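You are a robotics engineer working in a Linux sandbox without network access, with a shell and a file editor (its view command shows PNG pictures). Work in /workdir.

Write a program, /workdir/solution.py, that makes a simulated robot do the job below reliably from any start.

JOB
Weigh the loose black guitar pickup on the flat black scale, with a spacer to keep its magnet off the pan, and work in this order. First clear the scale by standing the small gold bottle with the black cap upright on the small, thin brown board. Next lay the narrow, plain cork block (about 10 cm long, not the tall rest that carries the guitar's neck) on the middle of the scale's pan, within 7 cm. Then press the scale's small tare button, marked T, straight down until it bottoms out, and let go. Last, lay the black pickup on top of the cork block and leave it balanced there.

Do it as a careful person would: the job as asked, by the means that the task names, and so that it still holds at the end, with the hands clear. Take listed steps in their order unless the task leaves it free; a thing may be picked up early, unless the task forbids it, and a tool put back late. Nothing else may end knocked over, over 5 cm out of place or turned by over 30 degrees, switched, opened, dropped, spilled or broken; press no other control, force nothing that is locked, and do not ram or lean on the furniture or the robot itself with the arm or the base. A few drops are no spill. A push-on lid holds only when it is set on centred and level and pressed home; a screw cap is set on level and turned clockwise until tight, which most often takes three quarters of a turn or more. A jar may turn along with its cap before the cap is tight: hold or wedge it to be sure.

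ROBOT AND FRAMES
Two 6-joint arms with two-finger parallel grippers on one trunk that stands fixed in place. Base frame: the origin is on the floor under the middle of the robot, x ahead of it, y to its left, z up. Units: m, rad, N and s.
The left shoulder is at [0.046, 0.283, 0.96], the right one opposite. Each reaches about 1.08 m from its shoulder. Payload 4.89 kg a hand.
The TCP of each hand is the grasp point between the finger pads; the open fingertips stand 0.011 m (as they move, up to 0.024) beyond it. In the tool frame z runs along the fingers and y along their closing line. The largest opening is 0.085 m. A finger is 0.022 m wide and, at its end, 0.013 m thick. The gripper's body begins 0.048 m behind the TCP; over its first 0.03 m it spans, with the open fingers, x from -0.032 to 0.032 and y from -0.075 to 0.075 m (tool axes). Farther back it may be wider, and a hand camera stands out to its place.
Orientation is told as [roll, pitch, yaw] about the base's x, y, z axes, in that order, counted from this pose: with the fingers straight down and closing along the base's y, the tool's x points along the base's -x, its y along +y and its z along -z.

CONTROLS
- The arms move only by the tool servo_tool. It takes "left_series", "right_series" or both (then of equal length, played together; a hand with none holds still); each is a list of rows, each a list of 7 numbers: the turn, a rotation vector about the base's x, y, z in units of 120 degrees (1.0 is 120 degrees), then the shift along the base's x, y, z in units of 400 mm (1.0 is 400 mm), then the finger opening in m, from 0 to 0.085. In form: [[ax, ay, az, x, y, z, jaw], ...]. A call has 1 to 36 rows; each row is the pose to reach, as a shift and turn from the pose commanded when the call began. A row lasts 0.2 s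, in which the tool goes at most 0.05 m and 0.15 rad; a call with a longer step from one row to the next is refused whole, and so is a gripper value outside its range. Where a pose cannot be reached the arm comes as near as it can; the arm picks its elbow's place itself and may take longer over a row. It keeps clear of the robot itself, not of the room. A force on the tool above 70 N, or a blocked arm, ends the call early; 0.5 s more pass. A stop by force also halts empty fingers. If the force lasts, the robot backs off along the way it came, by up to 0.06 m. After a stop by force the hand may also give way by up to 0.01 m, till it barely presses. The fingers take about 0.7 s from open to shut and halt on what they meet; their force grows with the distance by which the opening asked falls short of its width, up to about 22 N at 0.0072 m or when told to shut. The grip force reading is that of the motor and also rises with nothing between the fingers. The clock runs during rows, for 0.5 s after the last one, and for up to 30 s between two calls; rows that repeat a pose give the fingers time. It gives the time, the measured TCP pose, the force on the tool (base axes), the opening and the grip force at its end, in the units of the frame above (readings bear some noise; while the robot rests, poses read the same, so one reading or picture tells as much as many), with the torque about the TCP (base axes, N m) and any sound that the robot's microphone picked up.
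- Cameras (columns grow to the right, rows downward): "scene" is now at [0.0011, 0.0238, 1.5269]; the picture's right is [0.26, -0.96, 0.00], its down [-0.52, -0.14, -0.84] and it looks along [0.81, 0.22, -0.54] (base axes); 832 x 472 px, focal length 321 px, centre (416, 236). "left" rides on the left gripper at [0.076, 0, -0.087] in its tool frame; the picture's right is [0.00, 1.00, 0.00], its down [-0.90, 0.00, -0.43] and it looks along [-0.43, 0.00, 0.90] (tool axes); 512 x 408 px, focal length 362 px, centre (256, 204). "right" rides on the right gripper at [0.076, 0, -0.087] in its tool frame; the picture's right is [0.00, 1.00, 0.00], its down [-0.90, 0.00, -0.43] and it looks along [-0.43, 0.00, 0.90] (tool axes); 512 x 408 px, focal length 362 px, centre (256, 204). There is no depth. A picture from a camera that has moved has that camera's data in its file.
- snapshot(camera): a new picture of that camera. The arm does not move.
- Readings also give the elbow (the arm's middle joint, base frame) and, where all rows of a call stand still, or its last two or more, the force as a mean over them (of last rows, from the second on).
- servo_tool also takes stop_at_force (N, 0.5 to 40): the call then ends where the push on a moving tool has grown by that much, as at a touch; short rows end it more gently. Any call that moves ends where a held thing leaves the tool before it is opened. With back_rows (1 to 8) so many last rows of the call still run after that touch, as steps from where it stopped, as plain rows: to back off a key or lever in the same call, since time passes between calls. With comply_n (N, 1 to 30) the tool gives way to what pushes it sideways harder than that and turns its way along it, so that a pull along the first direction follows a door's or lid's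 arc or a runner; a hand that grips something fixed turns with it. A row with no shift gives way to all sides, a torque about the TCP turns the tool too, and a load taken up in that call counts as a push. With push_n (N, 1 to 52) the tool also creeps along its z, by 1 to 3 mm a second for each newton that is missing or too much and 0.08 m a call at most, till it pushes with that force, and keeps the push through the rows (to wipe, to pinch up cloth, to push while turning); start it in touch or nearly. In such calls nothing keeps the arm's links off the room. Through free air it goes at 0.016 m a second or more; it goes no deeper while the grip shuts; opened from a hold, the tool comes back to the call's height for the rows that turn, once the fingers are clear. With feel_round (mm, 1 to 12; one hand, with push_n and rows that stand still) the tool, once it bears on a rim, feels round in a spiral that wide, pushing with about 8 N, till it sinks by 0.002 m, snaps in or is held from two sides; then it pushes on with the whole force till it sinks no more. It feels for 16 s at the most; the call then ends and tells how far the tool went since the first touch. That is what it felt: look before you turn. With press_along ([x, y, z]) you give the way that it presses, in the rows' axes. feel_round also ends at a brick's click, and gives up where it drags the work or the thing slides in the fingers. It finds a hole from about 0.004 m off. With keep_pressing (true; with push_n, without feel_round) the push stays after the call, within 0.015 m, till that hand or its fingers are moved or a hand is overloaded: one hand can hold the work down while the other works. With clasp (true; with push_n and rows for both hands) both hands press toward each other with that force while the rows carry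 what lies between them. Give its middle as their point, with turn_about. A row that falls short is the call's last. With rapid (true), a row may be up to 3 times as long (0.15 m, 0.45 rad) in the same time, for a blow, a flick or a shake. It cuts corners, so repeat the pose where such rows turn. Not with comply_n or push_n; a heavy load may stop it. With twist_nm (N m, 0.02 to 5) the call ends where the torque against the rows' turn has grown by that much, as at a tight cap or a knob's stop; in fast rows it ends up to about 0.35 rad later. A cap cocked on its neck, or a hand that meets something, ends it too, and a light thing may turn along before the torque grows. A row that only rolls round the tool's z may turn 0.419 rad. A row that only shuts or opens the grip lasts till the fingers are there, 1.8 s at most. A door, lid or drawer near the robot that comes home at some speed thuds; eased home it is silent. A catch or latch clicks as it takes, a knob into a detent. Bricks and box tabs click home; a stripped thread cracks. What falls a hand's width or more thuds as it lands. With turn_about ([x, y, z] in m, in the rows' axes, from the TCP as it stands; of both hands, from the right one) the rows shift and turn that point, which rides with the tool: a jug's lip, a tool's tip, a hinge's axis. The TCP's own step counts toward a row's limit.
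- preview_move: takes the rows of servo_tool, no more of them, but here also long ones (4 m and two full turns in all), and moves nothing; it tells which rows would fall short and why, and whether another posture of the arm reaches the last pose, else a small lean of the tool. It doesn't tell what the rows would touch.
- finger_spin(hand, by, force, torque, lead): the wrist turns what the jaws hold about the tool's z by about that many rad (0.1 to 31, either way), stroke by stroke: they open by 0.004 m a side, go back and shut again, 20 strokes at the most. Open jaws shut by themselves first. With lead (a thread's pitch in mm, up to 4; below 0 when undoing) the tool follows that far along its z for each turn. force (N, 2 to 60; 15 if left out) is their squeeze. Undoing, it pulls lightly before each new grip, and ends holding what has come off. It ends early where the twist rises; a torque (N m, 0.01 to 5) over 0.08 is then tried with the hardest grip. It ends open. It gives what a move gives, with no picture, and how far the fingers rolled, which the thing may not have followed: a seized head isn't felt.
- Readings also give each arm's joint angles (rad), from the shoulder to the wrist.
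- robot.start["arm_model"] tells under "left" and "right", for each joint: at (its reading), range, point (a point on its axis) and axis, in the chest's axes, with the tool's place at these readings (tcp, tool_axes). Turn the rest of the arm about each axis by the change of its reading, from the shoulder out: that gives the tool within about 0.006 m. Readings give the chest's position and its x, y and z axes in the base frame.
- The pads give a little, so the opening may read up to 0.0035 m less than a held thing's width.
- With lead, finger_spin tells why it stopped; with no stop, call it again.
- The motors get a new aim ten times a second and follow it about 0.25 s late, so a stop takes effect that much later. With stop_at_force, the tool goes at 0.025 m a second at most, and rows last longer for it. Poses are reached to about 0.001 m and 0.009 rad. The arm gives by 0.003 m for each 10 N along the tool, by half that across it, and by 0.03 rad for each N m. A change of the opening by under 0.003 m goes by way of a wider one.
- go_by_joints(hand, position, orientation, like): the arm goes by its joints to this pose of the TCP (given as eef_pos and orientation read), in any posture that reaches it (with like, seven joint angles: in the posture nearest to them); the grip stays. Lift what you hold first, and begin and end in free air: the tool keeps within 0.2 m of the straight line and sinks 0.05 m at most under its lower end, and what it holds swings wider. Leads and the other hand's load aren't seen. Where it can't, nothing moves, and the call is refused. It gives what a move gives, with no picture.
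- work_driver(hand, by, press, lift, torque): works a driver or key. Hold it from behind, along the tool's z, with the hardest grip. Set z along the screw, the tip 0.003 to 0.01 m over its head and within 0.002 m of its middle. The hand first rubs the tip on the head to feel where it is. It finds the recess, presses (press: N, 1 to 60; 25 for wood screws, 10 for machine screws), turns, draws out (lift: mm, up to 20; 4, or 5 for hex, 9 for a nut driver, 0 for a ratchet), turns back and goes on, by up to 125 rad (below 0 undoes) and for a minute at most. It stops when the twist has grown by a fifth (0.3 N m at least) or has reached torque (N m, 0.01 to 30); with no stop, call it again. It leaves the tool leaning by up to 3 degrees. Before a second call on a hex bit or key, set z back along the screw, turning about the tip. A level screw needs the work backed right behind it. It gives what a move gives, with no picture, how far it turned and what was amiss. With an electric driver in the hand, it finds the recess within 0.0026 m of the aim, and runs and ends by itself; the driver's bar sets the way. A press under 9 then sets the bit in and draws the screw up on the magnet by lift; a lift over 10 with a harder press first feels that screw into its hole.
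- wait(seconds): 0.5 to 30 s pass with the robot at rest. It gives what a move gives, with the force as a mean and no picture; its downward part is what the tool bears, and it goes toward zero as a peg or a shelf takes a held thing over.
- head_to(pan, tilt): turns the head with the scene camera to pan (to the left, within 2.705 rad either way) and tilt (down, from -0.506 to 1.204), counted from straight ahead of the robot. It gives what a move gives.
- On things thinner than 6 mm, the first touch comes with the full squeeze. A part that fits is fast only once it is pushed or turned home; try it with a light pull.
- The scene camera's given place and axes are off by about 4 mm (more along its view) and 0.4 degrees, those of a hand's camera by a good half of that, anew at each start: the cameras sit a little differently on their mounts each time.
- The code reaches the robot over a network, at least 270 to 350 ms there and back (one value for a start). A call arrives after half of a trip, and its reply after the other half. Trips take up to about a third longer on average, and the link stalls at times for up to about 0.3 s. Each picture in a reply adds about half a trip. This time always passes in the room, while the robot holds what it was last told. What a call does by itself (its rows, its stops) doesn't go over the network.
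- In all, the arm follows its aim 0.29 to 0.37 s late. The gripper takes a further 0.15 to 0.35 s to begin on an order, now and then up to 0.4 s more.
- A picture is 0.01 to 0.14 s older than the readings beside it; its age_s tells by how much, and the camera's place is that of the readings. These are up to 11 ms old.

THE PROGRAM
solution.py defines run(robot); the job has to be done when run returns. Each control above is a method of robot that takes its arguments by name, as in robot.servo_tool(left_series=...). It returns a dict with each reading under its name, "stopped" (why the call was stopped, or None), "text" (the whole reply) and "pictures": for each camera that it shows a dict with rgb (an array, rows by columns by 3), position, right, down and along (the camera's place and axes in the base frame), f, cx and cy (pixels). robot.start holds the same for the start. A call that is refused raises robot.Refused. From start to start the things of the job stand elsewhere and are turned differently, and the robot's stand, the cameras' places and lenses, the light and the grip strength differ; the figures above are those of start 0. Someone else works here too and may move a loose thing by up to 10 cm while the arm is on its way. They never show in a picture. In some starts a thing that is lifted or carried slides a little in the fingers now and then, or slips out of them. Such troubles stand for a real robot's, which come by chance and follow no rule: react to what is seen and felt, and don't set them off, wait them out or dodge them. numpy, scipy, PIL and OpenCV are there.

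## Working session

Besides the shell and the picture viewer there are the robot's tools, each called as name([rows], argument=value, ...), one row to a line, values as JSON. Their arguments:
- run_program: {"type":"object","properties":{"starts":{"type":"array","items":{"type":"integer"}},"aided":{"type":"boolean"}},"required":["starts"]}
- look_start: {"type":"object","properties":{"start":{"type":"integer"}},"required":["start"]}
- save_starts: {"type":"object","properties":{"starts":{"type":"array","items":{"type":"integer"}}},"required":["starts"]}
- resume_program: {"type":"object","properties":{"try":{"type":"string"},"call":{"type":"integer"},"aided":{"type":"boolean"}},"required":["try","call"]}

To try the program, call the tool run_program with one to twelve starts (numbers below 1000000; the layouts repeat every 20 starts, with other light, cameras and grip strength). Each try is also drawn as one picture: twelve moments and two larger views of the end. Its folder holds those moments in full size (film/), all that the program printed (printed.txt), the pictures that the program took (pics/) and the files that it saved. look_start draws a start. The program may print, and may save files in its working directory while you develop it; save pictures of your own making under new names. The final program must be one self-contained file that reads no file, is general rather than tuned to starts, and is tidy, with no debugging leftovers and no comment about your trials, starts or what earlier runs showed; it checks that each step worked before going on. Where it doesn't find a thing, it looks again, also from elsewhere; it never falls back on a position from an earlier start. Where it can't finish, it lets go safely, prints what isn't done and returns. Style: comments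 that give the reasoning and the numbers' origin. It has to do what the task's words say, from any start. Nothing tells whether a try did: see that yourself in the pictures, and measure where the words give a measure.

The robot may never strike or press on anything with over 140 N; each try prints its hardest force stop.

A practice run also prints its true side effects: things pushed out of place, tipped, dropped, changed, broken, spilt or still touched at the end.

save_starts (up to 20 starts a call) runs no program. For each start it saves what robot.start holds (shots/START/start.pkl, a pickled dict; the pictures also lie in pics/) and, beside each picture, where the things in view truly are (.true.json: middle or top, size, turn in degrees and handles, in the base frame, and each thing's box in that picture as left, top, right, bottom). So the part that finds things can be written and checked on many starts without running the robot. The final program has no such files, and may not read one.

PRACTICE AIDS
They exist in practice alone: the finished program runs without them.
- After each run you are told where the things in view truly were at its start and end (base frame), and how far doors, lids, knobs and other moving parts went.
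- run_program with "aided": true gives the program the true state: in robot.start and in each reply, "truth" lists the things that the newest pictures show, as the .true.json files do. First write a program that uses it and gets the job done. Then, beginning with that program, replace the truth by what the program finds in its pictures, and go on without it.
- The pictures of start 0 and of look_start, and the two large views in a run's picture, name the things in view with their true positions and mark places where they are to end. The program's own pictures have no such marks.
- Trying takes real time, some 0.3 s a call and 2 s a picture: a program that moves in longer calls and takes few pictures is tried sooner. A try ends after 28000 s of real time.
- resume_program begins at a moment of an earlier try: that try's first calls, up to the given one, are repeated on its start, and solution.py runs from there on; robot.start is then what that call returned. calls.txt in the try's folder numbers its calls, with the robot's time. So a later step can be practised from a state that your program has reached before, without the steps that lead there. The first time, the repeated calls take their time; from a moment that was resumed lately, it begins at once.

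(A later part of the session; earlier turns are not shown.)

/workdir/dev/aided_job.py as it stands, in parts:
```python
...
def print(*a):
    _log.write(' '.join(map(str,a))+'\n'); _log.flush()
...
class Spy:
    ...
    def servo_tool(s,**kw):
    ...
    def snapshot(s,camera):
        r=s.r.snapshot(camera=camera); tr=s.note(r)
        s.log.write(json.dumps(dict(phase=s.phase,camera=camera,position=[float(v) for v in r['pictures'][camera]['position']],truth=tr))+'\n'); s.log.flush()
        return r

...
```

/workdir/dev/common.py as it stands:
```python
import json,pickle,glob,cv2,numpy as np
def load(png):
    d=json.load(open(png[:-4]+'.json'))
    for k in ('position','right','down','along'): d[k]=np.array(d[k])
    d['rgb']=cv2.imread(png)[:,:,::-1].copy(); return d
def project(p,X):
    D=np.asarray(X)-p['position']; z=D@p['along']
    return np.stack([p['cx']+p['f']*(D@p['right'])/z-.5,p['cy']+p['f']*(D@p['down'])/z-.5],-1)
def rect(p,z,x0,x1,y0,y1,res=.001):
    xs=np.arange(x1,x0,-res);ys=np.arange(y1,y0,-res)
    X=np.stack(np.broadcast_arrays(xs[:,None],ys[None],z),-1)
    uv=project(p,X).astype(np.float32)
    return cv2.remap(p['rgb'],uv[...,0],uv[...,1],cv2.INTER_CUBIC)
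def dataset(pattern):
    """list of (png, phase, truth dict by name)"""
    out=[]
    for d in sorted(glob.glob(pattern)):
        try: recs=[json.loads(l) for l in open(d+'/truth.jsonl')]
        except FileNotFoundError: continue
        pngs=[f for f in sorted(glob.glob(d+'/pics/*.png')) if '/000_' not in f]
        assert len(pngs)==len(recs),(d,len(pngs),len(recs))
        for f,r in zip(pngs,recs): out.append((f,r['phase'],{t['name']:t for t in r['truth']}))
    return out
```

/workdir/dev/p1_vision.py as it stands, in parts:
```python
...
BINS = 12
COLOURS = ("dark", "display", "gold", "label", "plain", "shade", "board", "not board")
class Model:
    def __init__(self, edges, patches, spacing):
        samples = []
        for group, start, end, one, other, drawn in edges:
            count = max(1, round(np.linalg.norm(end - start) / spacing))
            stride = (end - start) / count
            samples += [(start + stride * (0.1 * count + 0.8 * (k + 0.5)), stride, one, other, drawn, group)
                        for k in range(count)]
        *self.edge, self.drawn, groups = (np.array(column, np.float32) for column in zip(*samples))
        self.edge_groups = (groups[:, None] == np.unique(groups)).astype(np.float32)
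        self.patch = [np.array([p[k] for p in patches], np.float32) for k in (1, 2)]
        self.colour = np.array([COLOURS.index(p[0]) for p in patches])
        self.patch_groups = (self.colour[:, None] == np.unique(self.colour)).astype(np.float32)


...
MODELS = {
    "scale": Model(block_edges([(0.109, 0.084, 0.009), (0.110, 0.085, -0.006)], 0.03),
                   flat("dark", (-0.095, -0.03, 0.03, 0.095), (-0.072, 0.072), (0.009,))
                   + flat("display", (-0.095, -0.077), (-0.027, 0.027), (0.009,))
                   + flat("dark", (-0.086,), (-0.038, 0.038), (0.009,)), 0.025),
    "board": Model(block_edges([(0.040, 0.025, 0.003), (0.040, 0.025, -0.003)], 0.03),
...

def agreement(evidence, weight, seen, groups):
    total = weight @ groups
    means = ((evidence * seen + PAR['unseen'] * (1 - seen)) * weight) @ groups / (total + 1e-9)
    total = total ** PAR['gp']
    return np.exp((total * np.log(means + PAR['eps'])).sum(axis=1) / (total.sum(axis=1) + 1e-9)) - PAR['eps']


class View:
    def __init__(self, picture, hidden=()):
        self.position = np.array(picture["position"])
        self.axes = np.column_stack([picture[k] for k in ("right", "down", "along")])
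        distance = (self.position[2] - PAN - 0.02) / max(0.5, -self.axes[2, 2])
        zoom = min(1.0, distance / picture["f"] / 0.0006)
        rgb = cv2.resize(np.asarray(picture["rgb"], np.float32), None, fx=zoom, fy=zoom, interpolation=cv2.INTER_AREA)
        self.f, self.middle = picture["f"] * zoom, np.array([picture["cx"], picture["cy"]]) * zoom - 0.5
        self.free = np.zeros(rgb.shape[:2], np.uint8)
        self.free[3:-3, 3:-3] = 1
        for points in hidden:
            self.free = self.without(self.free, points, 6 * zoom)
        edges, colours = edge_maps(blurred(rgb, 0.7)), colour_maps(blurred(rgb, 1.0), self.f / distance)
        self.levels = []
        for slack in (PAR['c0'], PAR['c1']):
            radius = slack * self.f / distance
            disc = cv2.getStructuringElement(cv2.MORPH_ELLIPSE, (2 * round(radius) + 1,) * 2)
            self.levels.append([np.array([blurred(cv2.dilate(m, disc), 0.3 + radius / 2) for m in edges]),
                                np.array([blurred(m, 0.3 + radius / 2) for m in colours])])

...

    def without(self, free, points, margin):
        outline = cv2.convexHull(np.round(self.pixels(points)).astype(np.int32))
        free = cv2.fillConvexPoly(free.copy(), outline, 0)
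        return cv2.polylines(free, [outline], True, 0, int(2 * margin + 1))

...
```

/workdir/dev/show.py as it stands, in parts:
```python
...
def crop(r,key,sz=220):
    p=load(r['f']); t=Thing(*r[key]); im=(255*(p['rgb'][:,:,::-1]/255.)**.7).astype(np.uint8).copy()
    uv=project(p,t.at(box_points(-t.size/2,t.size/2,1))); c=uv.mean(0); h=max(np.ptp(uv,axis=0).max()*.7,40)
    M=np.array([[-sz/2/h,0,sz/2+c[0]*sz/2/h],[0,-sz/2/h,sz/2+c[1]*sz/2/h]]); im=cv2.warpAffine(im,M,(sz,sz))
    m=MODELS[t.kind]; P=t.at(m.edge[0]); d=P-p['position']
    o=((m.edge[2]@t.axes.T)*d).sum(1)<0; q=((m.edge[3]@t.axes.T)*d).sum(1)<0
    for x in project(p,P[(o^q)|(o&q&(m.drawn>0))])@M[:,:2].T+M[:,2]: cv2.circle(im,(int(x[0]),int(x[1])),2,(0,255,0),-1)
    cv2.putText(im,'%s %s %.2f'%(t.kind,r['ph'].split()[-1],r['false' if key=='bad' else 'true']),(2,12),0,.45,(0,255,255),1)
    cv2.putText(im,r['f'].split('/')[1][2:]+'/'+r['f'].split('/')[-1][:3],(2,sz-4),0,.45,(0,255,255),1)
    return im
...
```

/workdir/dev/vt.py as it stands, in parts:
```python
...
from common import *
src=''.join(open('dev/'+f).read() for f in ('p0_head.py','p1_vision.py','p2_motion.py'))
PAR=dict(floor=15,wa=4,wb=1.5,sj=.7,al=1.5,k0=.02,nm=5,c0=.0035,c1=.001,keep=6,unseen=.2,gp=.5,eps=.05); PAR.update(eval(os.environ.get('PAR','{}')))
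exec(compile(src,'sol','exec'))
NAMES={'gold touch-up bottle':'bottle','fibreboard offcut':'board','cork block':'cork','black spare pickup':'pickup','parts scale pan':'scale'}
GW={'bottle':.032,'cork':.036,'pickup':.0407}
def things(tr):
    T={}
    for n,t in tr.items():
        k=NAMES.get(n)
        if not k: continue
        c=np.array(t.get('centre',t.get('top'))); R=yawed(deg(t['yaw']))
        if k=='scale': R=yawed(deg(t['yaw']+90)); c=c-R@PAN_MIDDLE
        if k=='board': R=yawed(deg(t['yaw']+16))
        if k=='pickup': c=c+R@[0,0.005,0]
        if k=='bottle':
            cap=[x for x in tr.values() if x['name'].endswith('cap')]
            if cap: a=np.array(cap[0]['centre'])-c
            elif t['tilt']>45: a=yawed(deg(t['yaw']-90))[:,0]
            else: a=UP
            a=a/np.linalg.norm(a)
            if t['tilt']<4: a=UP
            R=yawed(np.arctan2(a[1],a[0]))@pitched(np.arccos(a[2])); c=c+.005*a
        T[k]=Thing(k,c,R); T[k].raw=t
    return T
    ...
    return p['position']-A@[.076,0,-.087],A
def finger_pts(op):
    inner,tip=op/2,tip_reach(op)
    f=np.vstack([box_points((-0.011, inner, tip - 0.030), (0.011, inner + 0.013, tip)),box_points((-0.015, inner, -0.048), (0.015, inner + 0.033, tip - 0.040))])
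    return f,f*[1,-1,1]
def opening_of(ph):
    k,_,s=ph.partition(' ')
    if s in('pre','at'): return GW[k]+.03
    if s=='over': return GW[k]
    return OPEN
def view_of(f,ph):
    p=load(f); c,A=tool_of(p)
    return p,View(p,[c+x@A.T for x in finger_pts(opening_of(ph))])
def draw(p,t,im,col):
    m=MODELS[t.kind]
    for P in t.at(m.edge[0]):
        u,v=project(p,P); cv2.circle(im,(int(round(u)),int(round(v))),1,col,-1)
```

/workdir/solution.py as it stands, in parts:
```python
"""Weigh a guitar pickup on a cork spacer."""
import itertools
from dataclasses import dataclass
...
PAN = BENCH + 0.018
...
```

View /workdir/dev/m1.png

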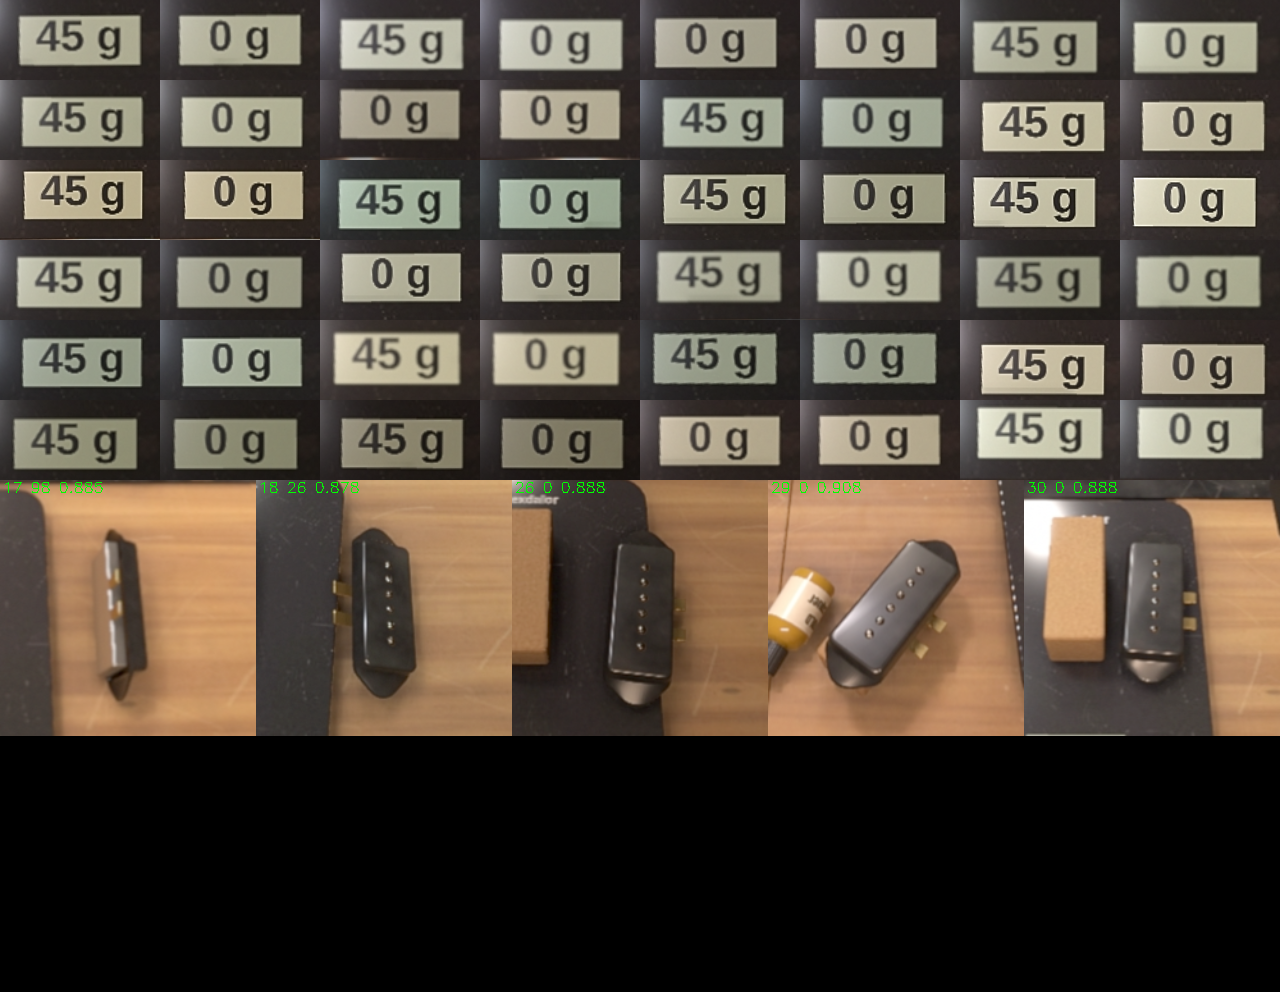

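```bash
cd /workdir && cat > dev/p0_head.py <<'E'
"""Weigh a guitar pickup on a cork spacer.

The job: stand the gold bottle on the board, lay the cork on the scale's pan,
press the tare button, and lay the pickup on the cork.

The hand cameras find each thing by matching a model of its edges and colours.
One loop then does the first step that does not hold yet and looks again, so a
thing that was moved or has slipped is simply found and fetched once more.
Lengths are in m, angles in rad and forces in N, all in the base frame.
"""
import itertools
from dataclasses import dataclass, replace

import cv2
import numpy as np
from scipy.spatial import ConvexHull
from scipy.spatial.transform import Rotation

# Measured dimensions. A thing's frame sits in the middle of its box, with x along it
# (the scale: away from its display) and z up (the bottle: toward its cap).
BENCH = 0.860
SIZE = {"scale": (0.220, 0.170, 0.018), "board": (0.080, 0.050, 0.006), "cork": (0.090, 0.036, 0.038),
        "pickup": (0.115, 0.040, 0.020), "bottle": (0.032, 0.032, 0.072)}
PAN_MIDDLE = np.array([0.018, 0.0, 0.009])
DISPLAY = np.array([-0.086, 0.0, 0.009])
BUTTON = np.array([-0.086, -0.055, 0.012])  # middle of its top; it is 16 mm wide and sinks by 2 mm

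UP = np.array([0.0, 0.0, 1.0])
deg = np.radians


class GiveUp(Exception):
    """The job cannot be carried on."""


# ------------------------------------------------------------------ geometry

def wrap(angle, period=2 * np.pi):
    return (angle + period / 2) % period - period / 2


def yawed(angle):
    c, s = np.cos(angle), np.sin(angle)
    return np.array([[c, -s, 0], [s, c, 0], [0, 0, 1.0]])


def pitched(angle):
    c, s = np.cos(angle), np.sin(angle)
    return np.array([[c, 0, s], [0, 1.0, 0], [-s, 0, c]])


def apart(a, b):
    """Distance between two places as seen from above."""
    return np.hypot(a[0] - b[0], a[1] - b[1])


def grid(*ticks):
    return np.stack(np.meshgrid(*ticks, indexing="ij"), axis=-1)


def box_points(low, high, spacing=0.015):
    """Points that cover the surface of a box."""
    points = grid(*(np.linspace(a, b, int(np.ceil((b - a) / spacing)) + 1) for a, b in zip(low, high))).reshape(-1, 3)
    return points[(np.isclose(points, low) | np.isclose(points, high)).any(axis=1)]


@dataclass
class Column:
    """An obstacle: a rectangle on the bench, filled up to a height."""
    middle: np.ndarray
    yaw: float
    half: np.ndarray
    top: float

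    def local(self, points):
        return (points[..., :2] - self.middle) @ yawed(self.yaw)[:2, :2]

    def gap(self, points):
        """Sideways distance of points from the rectangle, below 0 inside it."""
        beyond = np.abs(self.local(points)) - self.half
        return np.linalg.norm(np.maximum(beyond, 0), axis=-1) + np.minimum(beyond.max(axis=-1), 0)


@dataclass
class Thing:
    kind: str
    centre: np.ndarray
    axes: np.ndarray
    score: float = 0.0  # how well it matched a picture, 0 to 1
    shown: float = 0.0  # the share of its edges that this picture showed

    @property
    def size(self):
        return np.array(SIZE[self.kind])

    @property
    def tilt(self):
        return np.arccos(np.clip(self.axes[2, 2], -1, 1))

    @property
    def fallen(self):
        """Whether it lies on its side."""
        return self.tilt > deg(60)

    @property
    def yaw(self):
        """Heading of its long side (a fallen bottle: toward the cap)."""
        axis = self.axes[:, 2 if self.kind == "bottle" and self.fallen else 0]
        return np.arctan2(axis[1], axis[0])

    @property
    def top(self):
        return self.centre[2] + np.abs(self.axes[2]) @ self.size / 2

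    @property
    def foot(self):
        return 2 * self.centre[2] - self.top

    @property
    def column(self):
        half = np.abs(yawed(-self.yaw) @ self.axes) @ self.size / 2
        return Column(self.centre[:2], self.yaw, half[:2], self.top)

    def at(self, local):
        return self.centre + np.asarray(local) @ self.axes.T

    def surface(self):
        return self.at(box_points(-self.size / 2, self.size / 2))

    def moved(self, turn, shift):
        return replace(self, centre=turn @ self.centre + shift, axes=turn @ self.axes)

    def off(self, other):
        """How far it is from another pose of itself; a turn counts by what it does 4 cm from the middle."""
        axis = 2 if self.kind == "bottle" else 0
        turn = np.linalg.norm(np.cross(self.axes[:, axis], other.axes[:, axis]))
        return max(np.linalg.norm(self.centre - other.centre), 0.04 * turn)
E
python3 - <<'E'
s=open('/workdir/dev/p1_vision.py').read()
s=s.replace('(self.position[2] - PAN - 0.02)','(self.position[2] - BENCH - 0.04)')
a=s.index('def agreement'); b=s.index('class View')
s=s[:a]+'''def agreement(evidence, weight, seen, unseen, groups):
    """Geometric mean over groups of samples, so that one good edge cannot make up for a missing one."""
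    total = weight @ groups
    means = ((evidence * seen + unseen * (1 - seen)) * weight) @ groups / (total + 1e-9)
    total = np.sqrt(total)
    return np.exp((total * np.log(means + 0.05)).sum(axis=1) / (total.sum(axis=1) + 1e-9)) - 0.05


'''+s[b:]
a=s.index('    def without(')
s=s[:a]+'''    def shows(self, points):
        pixels = self.pixels(points)
        return ((pixels > 0) & (pixels < self.free.shape[::-1])).all(axis=-1)

    def sample(self, image, points):
        return cv2.remap(image, self.pixels(points).astype(np.float32), None, cv2.INTER_LINEAR)

    def without(self, bodies, margin=2):
        """This view with whatever lies behind some convex bodies counted as unseen."""
        view = copy.copy(self)
        view.free = self.free.copy()
        for points in bodies:
            outline = cv2.convexHull(np.round(self.pixels(points)).astype(np.int32))
            cv2.fillConvexPoly(view.free, outline, 0)
            cv2.polylines(view.free, [outline], True, 0, 2 * margin + 1)
        return view

    def match(self, kind, centres, axes, fine, unseen):
        """Score many poses of a thing; also gives the share of its edges that is in view."""
        model, free, (edges, colours) = MODELS[kind], self.free, self.levels[fine]
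        turn = (self.axes.T @ axes).astype(np.float32)
        shift = ((centres - self.position) @ self.axes).astype(np.float32).T[..., None]
        distance = np.linalg.norm(shift, axis=0)

        def turned(vectors):
            return np.moveaxis(turn @ vectors.T, -2, 0)

        def placed(points):
            x, y, z = place = turned(points) + shift
            scale = np.float32(self.f) / np.maximum(z, 0.01)
            column = np.clip(x * scale + np.float32(self.middle[0] + 0.5), 0, free.shape[1] - 1).astype(np.int32)
            row = np.clip(y * scale + np.float32(self.middle[1] + 0.5), 0, free.shape[0] - 1).astype(np.int32)
            return place, row * free.shape[1] + column

        def facing(normals, place):
            x, y, z = turned(normals)
            return (x * place[0] + y * place[1] + z * place[2]) / -distance

        place, pixel = placed(model.edge_points)
        dx, dy, dz = turned(model.edge_strides)
        right, down = dx - place[0] * dz / place[2], dy - place[1] * dz / place[2]
        direction = (np.arctan2(down, right) * (BINS / np.pi) + (BINS + 0.5)).astype(np.int32) % BINS
        # An edge shows as an outline, where just one of its faces is turned to the camera,
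        # or as a crease, which fades as a face gets too slanted to part it from the outline.
        one, other = facing(model.one_face, place), facing(model.other_face, place)
        weight = np.hypot(right, down) * ((one * other < 0) + model.crease * ramp(np.minimum(one, other), 0.05, 0.35))
        seen = free.take(pixel)
        shape = agreement(edges.take(direction * free.size + pixel), weight, seen, unseen, model.edge_groups)
        shown = (weight * seen).sum(axis=1) / (weight.sum(axis=1) + 1e-9)

        place, pixel = placed(model.patch_points)
        weight = ramp(facing(model.patch_normals, place), 0.1, 0.4)
        evidence = colours.take(model.colour * free.size + pixel)
        return shape * agreement(evidence, weight, free.take(pixel), unseen, model.patch_groups), shown

    def refine(self, thing, moves, unseen):
        """Climb to the best match near a pose. Each move is a shift and a turn (six numbers)."""
        steps = np.array(list(itertools.product((0, -1, 1), repeat=len(moves)))) @ moves
        for size, fine in ((0.0025, False), (0.0015, True), (0.0006, True)):
            turns = Rotation.from_rotvec(steps[:, 3:] * size / (thing.size.max() / 2)).as_matrix()
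            for _ in range(4):
                centres, axes = thing.centre + size * steps[:, :3], turns @ thing.axes
                scores, shown = self.match(thing.kind, centres, axes, fine, unseen)
                best = scores.argmax()
                thing = Thing(thing.kind, centres[best], axes[best], scores[best], shown[best])
                if best == 0:
                    break
        return thing

    def search(self, kind, batches, moves, unseen):
        """The best matches among batches of poses (centres, axes): the six best distinct ones, refined."""
        guesses, kept = [], []
        for centres, axes in batches:
            scores, _ = self.match(kind, centres, axes, False, unseen)
            axes = np.broadcast_to(axes, (len(centres), 3, 3))
            guesses += [Thing(kind, centres[i], axes[i], scores[i]) for i in np.argsort(-scores)[:5]]
        for guess in sorted(guesses, key=lambda g: -g.score):
            if len(kept) < 6 and all(guess.off(other) > 0.01 for other in kept):
                kept.append(guess)
        return [self.refine(guess, moves, unseen) for guess in kept]

    def reads_zero(self, scale):
        """Whether the display shows "0 g"; None if it cannot be read."""
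        strip = scale.at(DISPLAY + grid(np.arange(-20, 21), np.arange(-40, 41), [0])[:, :, 0] / 1000)
        patch = self.sample(self.grey, strip)  # 1 mm a pixel
        # The lit window is 26 x 62 mm; it is sought within the error of the scale's pose.
        window = cv2.copyMakeBorder(np.ones((25, 61), np.float32), 2, 2, 2, 2, cv2.BORDER_CONSTANT)
        _, fit, _, (left, top) = cv2.minMaxLoc(cv2.matchTemplate(patch, window, cv2.TM_CCOEFF_NORMED))
        inside = patch[top + 5:top + 24, left + 5:left + 60]
        inked = np.flatnonzero((inside < 0.7 * np.percentile(inside, 80)).sum(axis=0) >= 2)
        if fit < 0.6 or not len(inked) or not self.sample(self.free, strip).all():
            return None
        return bool(np.ptp(inked) < 36)  # "0 g" is 30 mm wide, two digits make it 43 mm
'''
s=s.replace('step_up','ramp')
s=s.replace('''        *self.edge, self.drawn, groups = (np.array(column, np.float32) for column in zip(*samples))
''','''        self.edge_points, self.edge_strides, self.one_face, self.other_face, self.crease, groups = (
            np.array(column, np.float32) for column in zip(*samples))
''').replace('drawn','crease').replace("self.patch = [np.array([p[k] for p in patches], np.float32) for k in (1, 2)]","self.patch_points, self.patch_normals = (np.array([p[k] for p in patches], np.float32) for k in (1, 2))")
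s=s.replace("def __init__(self, picture, hidden=()):","def __init__(self, picture):").replace('''        self.free = np.zeros(rgb.shape[:2], np.uint8)
        self.free[3:-3, 3:-3] = 1
        for points in hidden:
            self.free = self.without(self.free, points, 6 * zoom)
''','''        self.grey = rgb.mean(axis=2)
        self.free = np.zeros_like(self.grey)
        self.free[3:-3, 3:-3] = 1
''')
open('/workdir/dev/p1_vision.py','w').write(s)
s=open('/workdir/dev/p0_head.py').read().replace('import itertools','import copy\nimport itertools'); open('/workdir/dev/p0_head.py','w').write(s)
E
cat > dev/p1b_bench.py <<'E'


# ------------------------------------------------------------------ what is where

# From the bottom up: a thing can lie on those before it and be hidden by those after it.
KINDS = ("scale", "board", "cork", "pickup", "bottle")
LOOSE = KINDS[2:]
# A thing in full view scores 0.5 to 0.85. These limits lie above what wood grain and clutter reach.
SURE = {"scale": 0.30, "board": 0.42, "cork": 0.48, "pickup": 0.45, "bottle": 0.28}
# What a hidden part of a model counts for: little when seeking a thing, and about as much as
# a good match when only asking whether the picture speaks against its known place.
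DOUBT, TRUST = 0.2, 0.7
STILL_THERE = 0.33  # a wholly hidden thing scores TRUST squared, a missing one under 0.25
ON_BENCH = np.eye(6)[[0, 1, 5]]  # the moves of a resting thing: x, y and yaw
CLUTTER = BENCH + 0.085  # the guitar is the tallest thing next to the bare strip of the bench


def attitudes(kind):
    """The ways in which a thing can rest, in steps that the coarse match bridges."""
    if kind == "scale":
        return [yawed(a) for a in deg(np.arange(-45, 46, 5))]
    if kind == "bottle":
        return [np.eye(3)] + [yawed(a) @ pitched(deg(90)) for a in deg(np.arange(0, 360, 15))]
    ways = [yawed(a) for a in deg(np.arange(0, 180, 10))]
    if kind == "pickup":
        ways += [yawed(a) @ pitched(deg(90)) @ yawed(deg(90)) for a in deg(np.arange(0, 360, 10))]
    return ways


class Bench:
    """Where the things are, and where the bare strip of wood in front of the cluttered mat runs."""

    def __init__(self):
        self.things = {}
        self.last_place = {}
        self.front = self.back = None

    def note(self, thing):
        self.things[thing.kind], self.last_place[thing.kind] = thing, thing.centre

    def columns(self, without):
        return [thing.column for kind, thing in self.things.items() if kind != without]

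    def mat(self, inset=0.0):
        return Column(np.array([self.back + inset + 1, 0]), 0.0, np.array([1.0, 2.0]), CLUTTER)

    def carriers(self, kind):
        """Columns of the things that this one can lie on."""
        return [self.things[k].column for k in KINDS[:min(3, KINDS.index(kind))] if k in self.things and kind in LOOSE]

    def ground(self, kind, points):
        height = np.full(points.shape[:-1], BENCH)
        for column in self.carriers(kind):
            height = np.where(column.gap(points) < 0, np.maximum(height, column.top), height)
        return height

    def find_strip(self, view):
        """The strip is the longest run of lines across the picture that are mostly wood."""
        xs = np.arange(0.4, 1.1, 0.002)
        points = grid(xs, np.arange(-0.8, 0.8, 0.01), [BENCH])[:, :, 0]
        seen = view.sample(view.free, points)
        wooden = (view.sample(view.wood, points) * seen).sum(axis=1) > 0.4 * seen.sum(axis=1) + 2
        runs = np.flatnonzero(np.diff(np.r_[False, wooden, False])).reshape(-1, 2)
        first, end = max(runs, key=np.ptp, default=(0, 1))
        if xs[end - 1] - xs[first] > SIZE["scale"][0]:
            self.front, self.back = xs[first], xs[end - 1]

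    def poses(self, view, kind):
        """Batches of poses in view that a thing could have: level, or propped on the edge of another."""
        places = grid(np.arange(self.front, self.back + 0.06, 0.006), np.arange(-0.9, 0.9, 0.006), [0.0]).reshape(-1, 3)
        places[:, 2] = self.ground(kind, places)
        half = np.array(SIZE[kind]) / 2
        places = places[view.shows(places + half[2] * UP)]
        for axes in attitudes(kind) if len(places) else ():
            height = np.abs(axes[2]) @ half
            yield places + height * UP, axes[None]
            for column in self.carriers(kind):
                # With its middle beyond the edge, it rests on that edge and on its own far end.
                local = column.local(places)
                beyond = np.abs(local) - column.half
                outward = (np.sign(local) * np.eye(2)[beyond.argmax(axis=1)]) @ yawed(column.yaw)[:, :2].T
                extent, gap = np.abs(outward @ axes) @ half, column.gap(places)
                props = (gap > 0) & (gap < extent) & (column.top - places[:, 2] > 0.01)
                if props.any():
                    tilt = np.arctan2(column.top - places[props, 2], gap[props] + extent[props])[:, None]
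                    turns = Rotation.from_rotvec(np.cross(UP, outward[props]) * tilt).as_matrix()
                    yield places[props] + (extent[props, None] * np.sin(tilt) + height * np.cos(tilt)) * UP, turns @ axes

    def update(self, view, kind):
        """Confirm, move or forget a thing. True if the picture shows it."""
        view = view.without(t.surface() for k, t in self.things.items() if k in LOOSE and KINDS.index(k) > KINDS.index(kind))
        old, bar = self.things.pop(kind, None), SURE[kind]
        if old:
            same = view.refine(old, ON_BENCH, TRUST)
            if same.score > STILL_THERE:
                # Less than half of the edges do not fix a pose better than it was known.
                self.note(same if same.shown > 0.5 else replace(old, shown=same.shown))
                bar = max(bar, self.things[kind].score)
        # Tilted poses have more freedom to fit by chance, so they have to be a tenth better.
        found = [replace(t, score=t.score * (0.9 if t.tilt > 0.01 else 1))
                 for t in view.search(kind, self.poses(view, kind), ON_BENCH, DOUBT)]
        best = max(found, key=lambda t: t.score, default=None)
        if best and best.score > bar:
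            self.note(best)
        return kind in self.things and self.things[kind].shown > 0.5

    def update_all(self, view):
        """Known things first from the top down, as they hide others; then lost ones from the bottom up."""
        if self.front is None:
            self.find_strip(view)
        if self.front is not None:
            for kind in [k for k in reversed(KINDS) if k in self.things]:
                self.update(view, kind)
            for kind in KINDS:
                if kind not in self.things:
                    self.update(view, kind)
E
cat > dev/p2_motion.py <<'E'


# ------------------------------------------------------------------ the arms

OPEN = 0.085
TIP = 0.023  # the fingertips stand this far beyond the TCP when gripping or shut, 0.011 when open


def pose(point, heading, lean=0.0):
    """A hand pose: the TCP, then the turn about the vertical and the lean about the closing line.

    The fingers always close level; with a lean above 0 they point toward the heading.
    """
    return np.array([point[0], point[1], point[2], heading, lean])


def raised(q, by):
    return q + [0, 0, by, 0, 0]


def tool_axes(q):
    return yawed(q[3]) @ pitched(-q[4]) @ np.diag([-1.0, 1.0, -1.0])


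def sampled(corners, step):
    """Poses along straight legs, a step apart; turns stay under the servo's 0.15 rad a row."""
    corners = np.array(corners)
    legs = np.diff(corners, axis=0)
    rows = np.maximum(np.linalg.norm(legs[:, :3], axis=1) / step, np.linalg.norm(legs[:, 3:], axis=1) / min(0.13, 8 * step))
    along = np.concatenate([[0], np.cumsum(rows + 1e-6)])
    ticks = np.linspace(0, along[-1], int(np.ceil(along[-1])) + 1)[1:]
    return list(np.column_stack([np.interp(ticks, along, column) for column in corners.T]))


def finger_points(opening, tip=TIP):
    """Both fingers in the tool frame: the pad's carrier and the knuckle that stands out behind it."""
    inner = opening / 2
    finger = np.vstack([box_points((-0.011, inner, tip - 0.030), (0.011, inner + 0.013, tip)),
                        box_points((-0.015, inner, -0.048), (0.015, inner + 0.033, tip - 0.040))])
    return finger, finger * [1, -1, 1]


# The rest of the hand in the tool frame: palm, coupling, wrist and camera.
HAND_BODY = np.vstack([box_points((-0.032, -0.05, -0.078), (0.032, 0.05, -0.048), 0.02),
                       box_points((-0.045, -0.045, -0.19), (0.045, 0.045, -0.09), 0.045),
                       box_points((-0.06, -0.06, -0.30), (0.06, 0.06, -0.19), 0.06),
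                       box_points((0.04, -0.022, -0.11), (0.096, 0.022, -0.068), 0.022)])


@functools.lru_cache
def hand_points(opening):
    return np.vstack([*finger_points(opening), HAND_BODY])


class Arm:
    # Shoulder to wrist is 0.817 with the elbow straight; short of that the arm still moves truly.
    STRETCH = 0.800

    def __init__(self, robot, side):
        self.robot, self.side, self.state = robot, side, robot.start
        self.sign = 1 if side == "left" else -1
        self.opening = OPEN
        model = robot.start["arm_model"][side]
        points, axes = np.array(model["point"]), np.array(model["axis"])
        self.shoulder = points[0] + robot.start["chest position"]
        self.offset = (points[6] - points[0]) @ axes[1]
        self.hand_length = np.linalg.norm(np.cross(points[5] - model["tcp"], axes[5]))
        self.wrist_link = abs((points[6] - points[5]) @ axes[5])

    def read(self, name):
        return self.state[self.side + "_" + name]

    @property
    def axes(self):
        return Rotation.from_euler("xyz", self.read("orientation")).as_matrix() @ np.diag([-1.0, 1.0, -1.0])

    @property
    def q(self):
        axes = self.axes
        heading = np.arctan2(-axes[0, 1], axes[1, 1])
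        lean = np.arctan2(axes[:, 2] @ yawed(heading)[:, 0], -axes[2, 2])
        return self.unwound(pose(self.read("eef_pos"), heading, lean))

    def posture(self, q):
        """Shoulder pan, shoulder-to-wrist distance and wrist roll that a pose asks for."""
        axes = tool_axes(q)
        wrist = q[:3] - self.hand_length * axes[:, 2] - self.shoulder
        pan = np.arctan2(wrist[1], wrist[0]) - np.arcsin(self.offset / np.hypot(*wrist[:2]))
        normal = yawed(pan)[:, 1]
        link = np.cross(axes[:, 2], normal)
        link /= np.linalg.norm(link)
        stretch = np.linalg.norm(wrist - self.wrist_link * link - self.offset * normal)
        return pan, stretch, np.arctan2(link @ axes[:, 1], -link @ axes[:, 0])

    def unwound(self, q):
        """The same pose with its heading within half a turn of the arm, so that no move winds up the wrist."""
        pan = self.posture(q)[0]
        return pose(q, pan + wrap(q[3] - pan), q[4])

    def reaches(self, q):
        """Each arm also keeps to its own side and the middle, clear of the other."""
        _, stretch, roll = self.posture(q)
        return stretch < self.STRETCH and abs(roll) < deg(165) and self.sign * q[1] > -0.32

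    def drawn_in(self, q):
        q = q.copy()
        while self.posture(q)[1] > self.STRETCH:
            q[:2] -= 0.005 * yawed(self.posture(q)[0])[:2, 0]
        return q

    def servo(self, rows, **options):
        self.state = self.robot.servo_tool(**{self.side + "_series": rows}, **options)
        return not self.state["stopped"]

    def go(self, *goals, step=0.04, **options):
        """Move through poses by a step each 0.2 s. False if the move was stopped."""
        path = sampled([self.q, *goals], step)
        while path:
            # A call takes 36 rows, and its turns are rotation vectors, which wrap at half a turn.
            start, axes, rows = self.q, self.axes, []
            while path and len(rows) < 35 and np.abs(path[0][3:] - start[3:]).sum() < 2.8:
                q = path.pop(0)
                turn = Rotation.from_matrix(tool_axes(q) @ axes.T).as_rotvec()
                rows.append([*(turn / deg(120)), *((q[:3] - start[:3]) / 0.4), self.opening])
            if not self.servo(rows + rows[-1:], **options):  # the repeated row lets the arm settle
                return False
        return True

    def travel(self, q):
        """Go to a pose; all but small shifts lead over the top of everything near the strip."""
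        start, q = self.q, self.unwound(q)
        if apart(start, q) < 0.02 and np.abs(start[3:] - q[3:]).max() < 0.2:
            return self.go(q)
        ends = [raised(end, max(0, CLUTTER + 0.075 - end[2])) for end in (start, q)]
        return self.go(*(self.drawn_in(p) for p in sampled([start, *ends], 0.02)), q)

    def fingers(self, opening):
        self.opening = float(np.clip(opening, 0, OPEN))
        self.servo([[0] * 6 + [self.opening]] * 2)
        return self.read("width")

    def view(self):
        view = View(self.robot.snapshot(camera=self.side)["pictures"][self.side])
        width = self.read("width")
        fingers = finger_points(width, 0.024 - 0.013 * (width / OPEN) ** 3)  # they swing back as they open
        return view.without((self.read("eef_pos") + points @ self.axes.T for points in fingers), margin=5)
E
sed -i 's/^import itertools/import functools\nimport itertools/' dev/p0_head.py
cat > dev/p3_plan.py <<'E'


# ------------------------------------------------------------------ planning

HEADINGS = deg(np.arange(-180, 180, 15))
CLEARANCE = 0.02  # kept under a carried thing


@dataclass
class Goal:
    """Where a thing is to rest: the point under its middle, the yaws that will do, and its own side that is up."""
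    point: np.ndarray
    yaws: np.ndarray
    up: np.ndarray


@dataclass
class Grasp:
    arm: Arm
    q: np.ndarray
    width: float
    opening: float
    cost: float


def in_hand(thing, q):
    """A thing's pose in the frame of a hand at q."""
    return thing.moved(tool_axes(q).T, -tool_axes(q).T @ q[:3])


def carried(held, q):
    return held.moved(tool_axes(q), q[:3])


def grips(thing):
    """Ways to take a thing, as (hand pose, width between the pads, cost).

    The pads close across it with their tips 4 mm over its underside; a shallower or off-centre
    grip costs more and serves where something else is in the way.
    """
    def aimed(point, tips, heading, lean):
        q = pose(point, heading, lean)
        lowest = point[2] - TIP * np.cos(lean) - 0.011 * abs(np.sin(lean))
        q[:3] -= tool_axes(q)[:, 2] * (tips - lowest) / np.cos(lean)
        return q

    flips, across, height = (thing.yaw, thing.yaw + np.pi), thing.size[1], thing.size[2]
    if thing.kind != "bottle":
        if abs(thing.axes[2, 1]) < np.sin(deg(15)):  # else it is rolled and the pads cannot lie flat on it
            for heading, lean, along, rise in itertools.product(
                    flips, deg([0, -10, 10, -20, 20]), (0, -0.02, 0.02), (0.004, 0.009, 0.021)):
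                point = thing.at([along, 0, 0])
                if rise < height - 0.01:
                    yield aimed(point, point[2] - height / 2 + rise, heading, lean), across, 30 * (rise + abs(along))
        return
    body = thing.at([0, 0, -0.014])  # the middle of the bottle's straight part
    if not thing.fallen:
        for heading, lean in itertools.product(HEADINGS, deg([0, 10, 20, 30])):
            yield aimed(body, thing.foot + 0.010, heading, lean), across, 0
        return
    # Taken with a lean of about 45 degrees, a fallen bottle can be stood up by leaning as far the other way.
    for heading, lean, rise in itertools.product(flips, deg([0, -20, 20, -40, 40, -45, 45, -50, 50]), (0.004, 0.009)):
        yield aimed(body, body[2] - across / 2 + rise, heading, lean), across, 30 * rise
    for heading, lean in itertools.product(flips, deg([0, -20, 20])):  # from cap to foot
        yield aimed(thing.centre, thing.foot + 0.008, heading + np.pi / 2, lean), height, 1


class Planner:
    """Chooses hand poses by a cost that grows as they get tight, awkward or far."""

    def __init__(self, bench, arms):
        self.bench, self.arms = bench, arms
        self.failed = []  # (thing, heading) of grasps that were blocked or did not hold

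    def cost(self, arm, q, opening, thing):
        if not (arm.reaches(q) and arm.reaches(raised(q, 0.06))):
            return np.inf
        points = q[:3] + hand_points(opening) @ tool_axes(q).T
        # Heights are known to 1 mm and places to 3 mm, so room above counts threefold.
        room = min(3 * (points[:, 2].min() - BENCH),
                   *(np.maximum(c.gap(points), 3 * (points[:, 2] - c.top)).min() for c in self.bench.columns(thing.kind)))
        # The clutter on the mat is not mapped: reach in low over it as little as can be.
        low = points[points[:, 2] < CLUTTER + 0.005]
        intrusion = max(0, low[:, 0].max(initial=0) - max(self.bench.back, thing.surface()[:, 0].max()))
        if room < 0.003 or intrusion > 0.06:
            return np.inf
        _, stretch, roll = arm.posture(q)
        return 100 * max(0, 0.012 - room) + 30 * intrusion + 0.5 * abs(q[4]) + 0.15 * abs(roll) + 5 * max(0, stretch - 0.76)

    def grasps(self, thing):
        """The grasps that fit, the best first."""
        failed = [heading for other, heading in self.failed if other.kind == thing.kind and other.off(thing) < 0.008]
        found = []
        for arm, (q, width, cost) in itertools.product(self.arms, grips(thing)):
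            q = arm.unwound(q)
            cost += 2 * sum(abs(wrap(q[3] - heading)) < deg(20) for heading in failed)
            # The more play between the open pads and the thing, the more error they forgive.
            tightness, opening = min((self.cost(arm, q, width + play, thing) + 50 * (0.03 - play), width + play)
                                     for play in (0.030, 0.020, 0.012) if width + play < OPEN)
            if tightness < np.inf:
                found.append(Grasp(arm, q, width, opening, cost + tightness))
        return sorted(found, key=lambda grasp: grasp.cost) if len(failed) < 2 else []

    def placing(self, arm, q, held, width, goal):
        """Cost and hand pose for setting down at a goal what the hand, now at q, holds."""
        up = held.axes @ goal.up
        best = np.inf, None
        if abs(up[1]) < 0.5:  # else no lean about the closing line turns that side up
            level = pose(np.zeros(3), 0, np.arctan2(-up[0], -up[2]))
            for yaw in goal.yaws:
                end = pose(np.zeros(3), yaw - carried(held, level).yaw, level[4])
                thing = carried(held, end)
                end[:3] = goal.point - [*thing.centre[:2], thing.foot]
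                end = arm.unwound(end)
                cost = self.cost(arm, end, round(width + 0.024, 3), carried(held, end)) + 0.2 * abs(end[3] - q[3])
                if cost < best[0] and abs(end[4]) < deg(56):
                    best = cost, end
        return best

    def plan(self, thing, goal, grasps):
        """The best of some grasps for bringing a thing to a goal, or None."""
        best, chosen = np.inf, None
        for grasp in grasps:
            if grasp.cost < best:
                cost = grasp.cost + self.placing(grasp.arm, grasp.q, in_hand(thing, grasp.q), grasp.width, goal)[0]
                if cost < best:
                    best, chosen = cost, grasp
        return chosen

    def route(self, arm, held, width, end):
        """Poses 1 cm apart from over the hand's place to over the end, low but clear of everything.

        Of a straight way and four that swing aside, it takes the one that stays lowest.
        """
        start, points = arm.q, np.vstack([held.surface(), hand_points(round(width, 3))])
        columns = self.bench.columns(held.kind) + [self.bench.mat(inset=0.015)]
        count = 2 + int(max(apart(start, end) / 0.01, np.abs(end[3:] - start[3:]).max() / 0.08))
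        share, index = np.linspace(0, 1, count)[:, None], np.arange(count)
        best = np.inf, None
        for swing in (0, -0.04, 0.04, -0.08, 0.08):
            path = start + (end - start) * np.minimum(1, share * [1, 1, 1, PAR['front'], PAR['front']])
            path[:, :1] += swing * np.minimum(1, 4 * np.minimum(share, 1 - share))
            needed = []
            for q in path:
                body = q[:3] + points @ tool_axes(q).T
                ground = np.max([np.where(c.gap(body) < 0.012, c.top, BENCH) for c in columns], axis=0)
                needed.append(q[2] + (ground - body[:, 2]).max() + CLEARANCE)
            path[:, 2] = (needed - 0.008 * np.abs(index[:, None] - index)).max(axis=1)  # ramps in place of steps
            cost = path[:, 2].mean() + 0.05 * abs(swing)
            safe = all(arm.reaches(q) and q[0] > self.bench.front + 0.04 for q in path)
            if cost < best[0] and (safe or not swing):
                best = cost, path
        return list(best[1])

    def free_spots(self, thing):
        """A few points on the bare strip with room for a thing and the hand, the nearest first."""
        xs = np.arange(self.bench.front + 0.08, self.bench.back - 0.07, 0.03)
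        points = grid(xs, np.arange(-0.6, 0.6, 0.03), [BENCH]).reshape(-1, 3)
        room = np.min([c.gap(points) for c in self.bench.columns(thing.kind)], axis=0)
        return sorted(points[room > thing.size.max() / 2 + 0.035], key=lambda p: apart(p, thing.centre))[:12:2]

    def way_out(self, thing):
        """The shift along its ground that gives a hemmed-in thing the most room, or None."""
        walls = [c for c in self.bench.columns(thing.kind) if c.top > thing.foot + 0.003] + [self.bench.mat()]
        points, options = thing.surface(), []

        def room(shift):
            return min(0.035, (points + shift)[:, 0].min() - self.bench.front, *(c.gap(points + shift).min() for c in walls))

        for heading, distance in itertools.product(HEADINGS, (0.025, 0.04, 0.06)):
            shift = distance * yawed(heading)[:, 0]
            supported = abs(self.bench.ground(thing.kind, thing.centre + 1.4 * shift) - thing.foot) < 0.008
            if supported and room(shift / 2) >= room(0 * shift):
                options.append((room(shift) - 0.1 * distance, tuple(shift)))
        return np.array(max(options)[1]) if options else None
E
cat > dev/p4_job.py <<'E'


# ------------------------------------------------------------------ the job

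BASE = {"bottle": "board", "cork": "scale", "pickup": "cork"}
STEPS = {"bottle": "stand the bottle on the board", "cork": "lay the cork on the pan",
         "tare": "press the tare button", "pickup": "lay the pickup on the cork"}
EMPTY = 0.008  # fingers that shut to less than this hold nothing


class Job:
    def __init__(self, robot):
        self.arms = [Arm(robot, "left"), Arm(robot, "right")]
        self.arm = self.arms[1]
        self.bench = Bench()
        self.things = self.bench.things
        self.planner = Planner(self.bench, self.arms)
        self.held = None  # the thing in the working hand, in that hand's frame
        self.tared = False

    # -- looking

    def park(self, arm):
        """Off to the arm's own side, in front of the bench and well above it."""
        q = pose((0.5, 0.5 * arm.sign, 1.15), 0)
        if np.linalg.norm(arm.q - q) > 0.03:
            arm.opening = OPEN
            arm.travel(q)

    def use(self, arm):
        self.arm = arm
        self.park(self.arms[arm is self.arms[0]])
        return arm

    def arm_for(self, place):
        return self.use(self.arm if self.arm.sign * place[1] > -0.2 else self.arms[int(place[1] < 0)])

    def look_at(self, place, height=0.2, heading=0.0):
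        """Look down on a place with the TCP at a height over the bench, and note all that is seen."""
        arm = self.arm_for(place)
        arm.opening = OPEN
        # The camera sits 0.076 behind and 0.087 above the TCP. Aimed 20 degrees forward of
        # straight down, it has the place just under the picture's middle and clear of the fingers.
        ahead = (height + 0.087 - 0.02) * np.tan(deg(20)) - 0.076
        arm.travel(arm.drawn_in(pose([*(place[:2] - ahead * yawed(heading)[:2, 0]), BENCH + height], heading)))
        view = arm.view()
        self.bench.update_all(view)
        return view

    def survey(self):
        """From 0.34 m up a picture spans 0.65 m of the bench, so three cover what the arms reach."""
        for x in (0.70, 0.60, 0.80):
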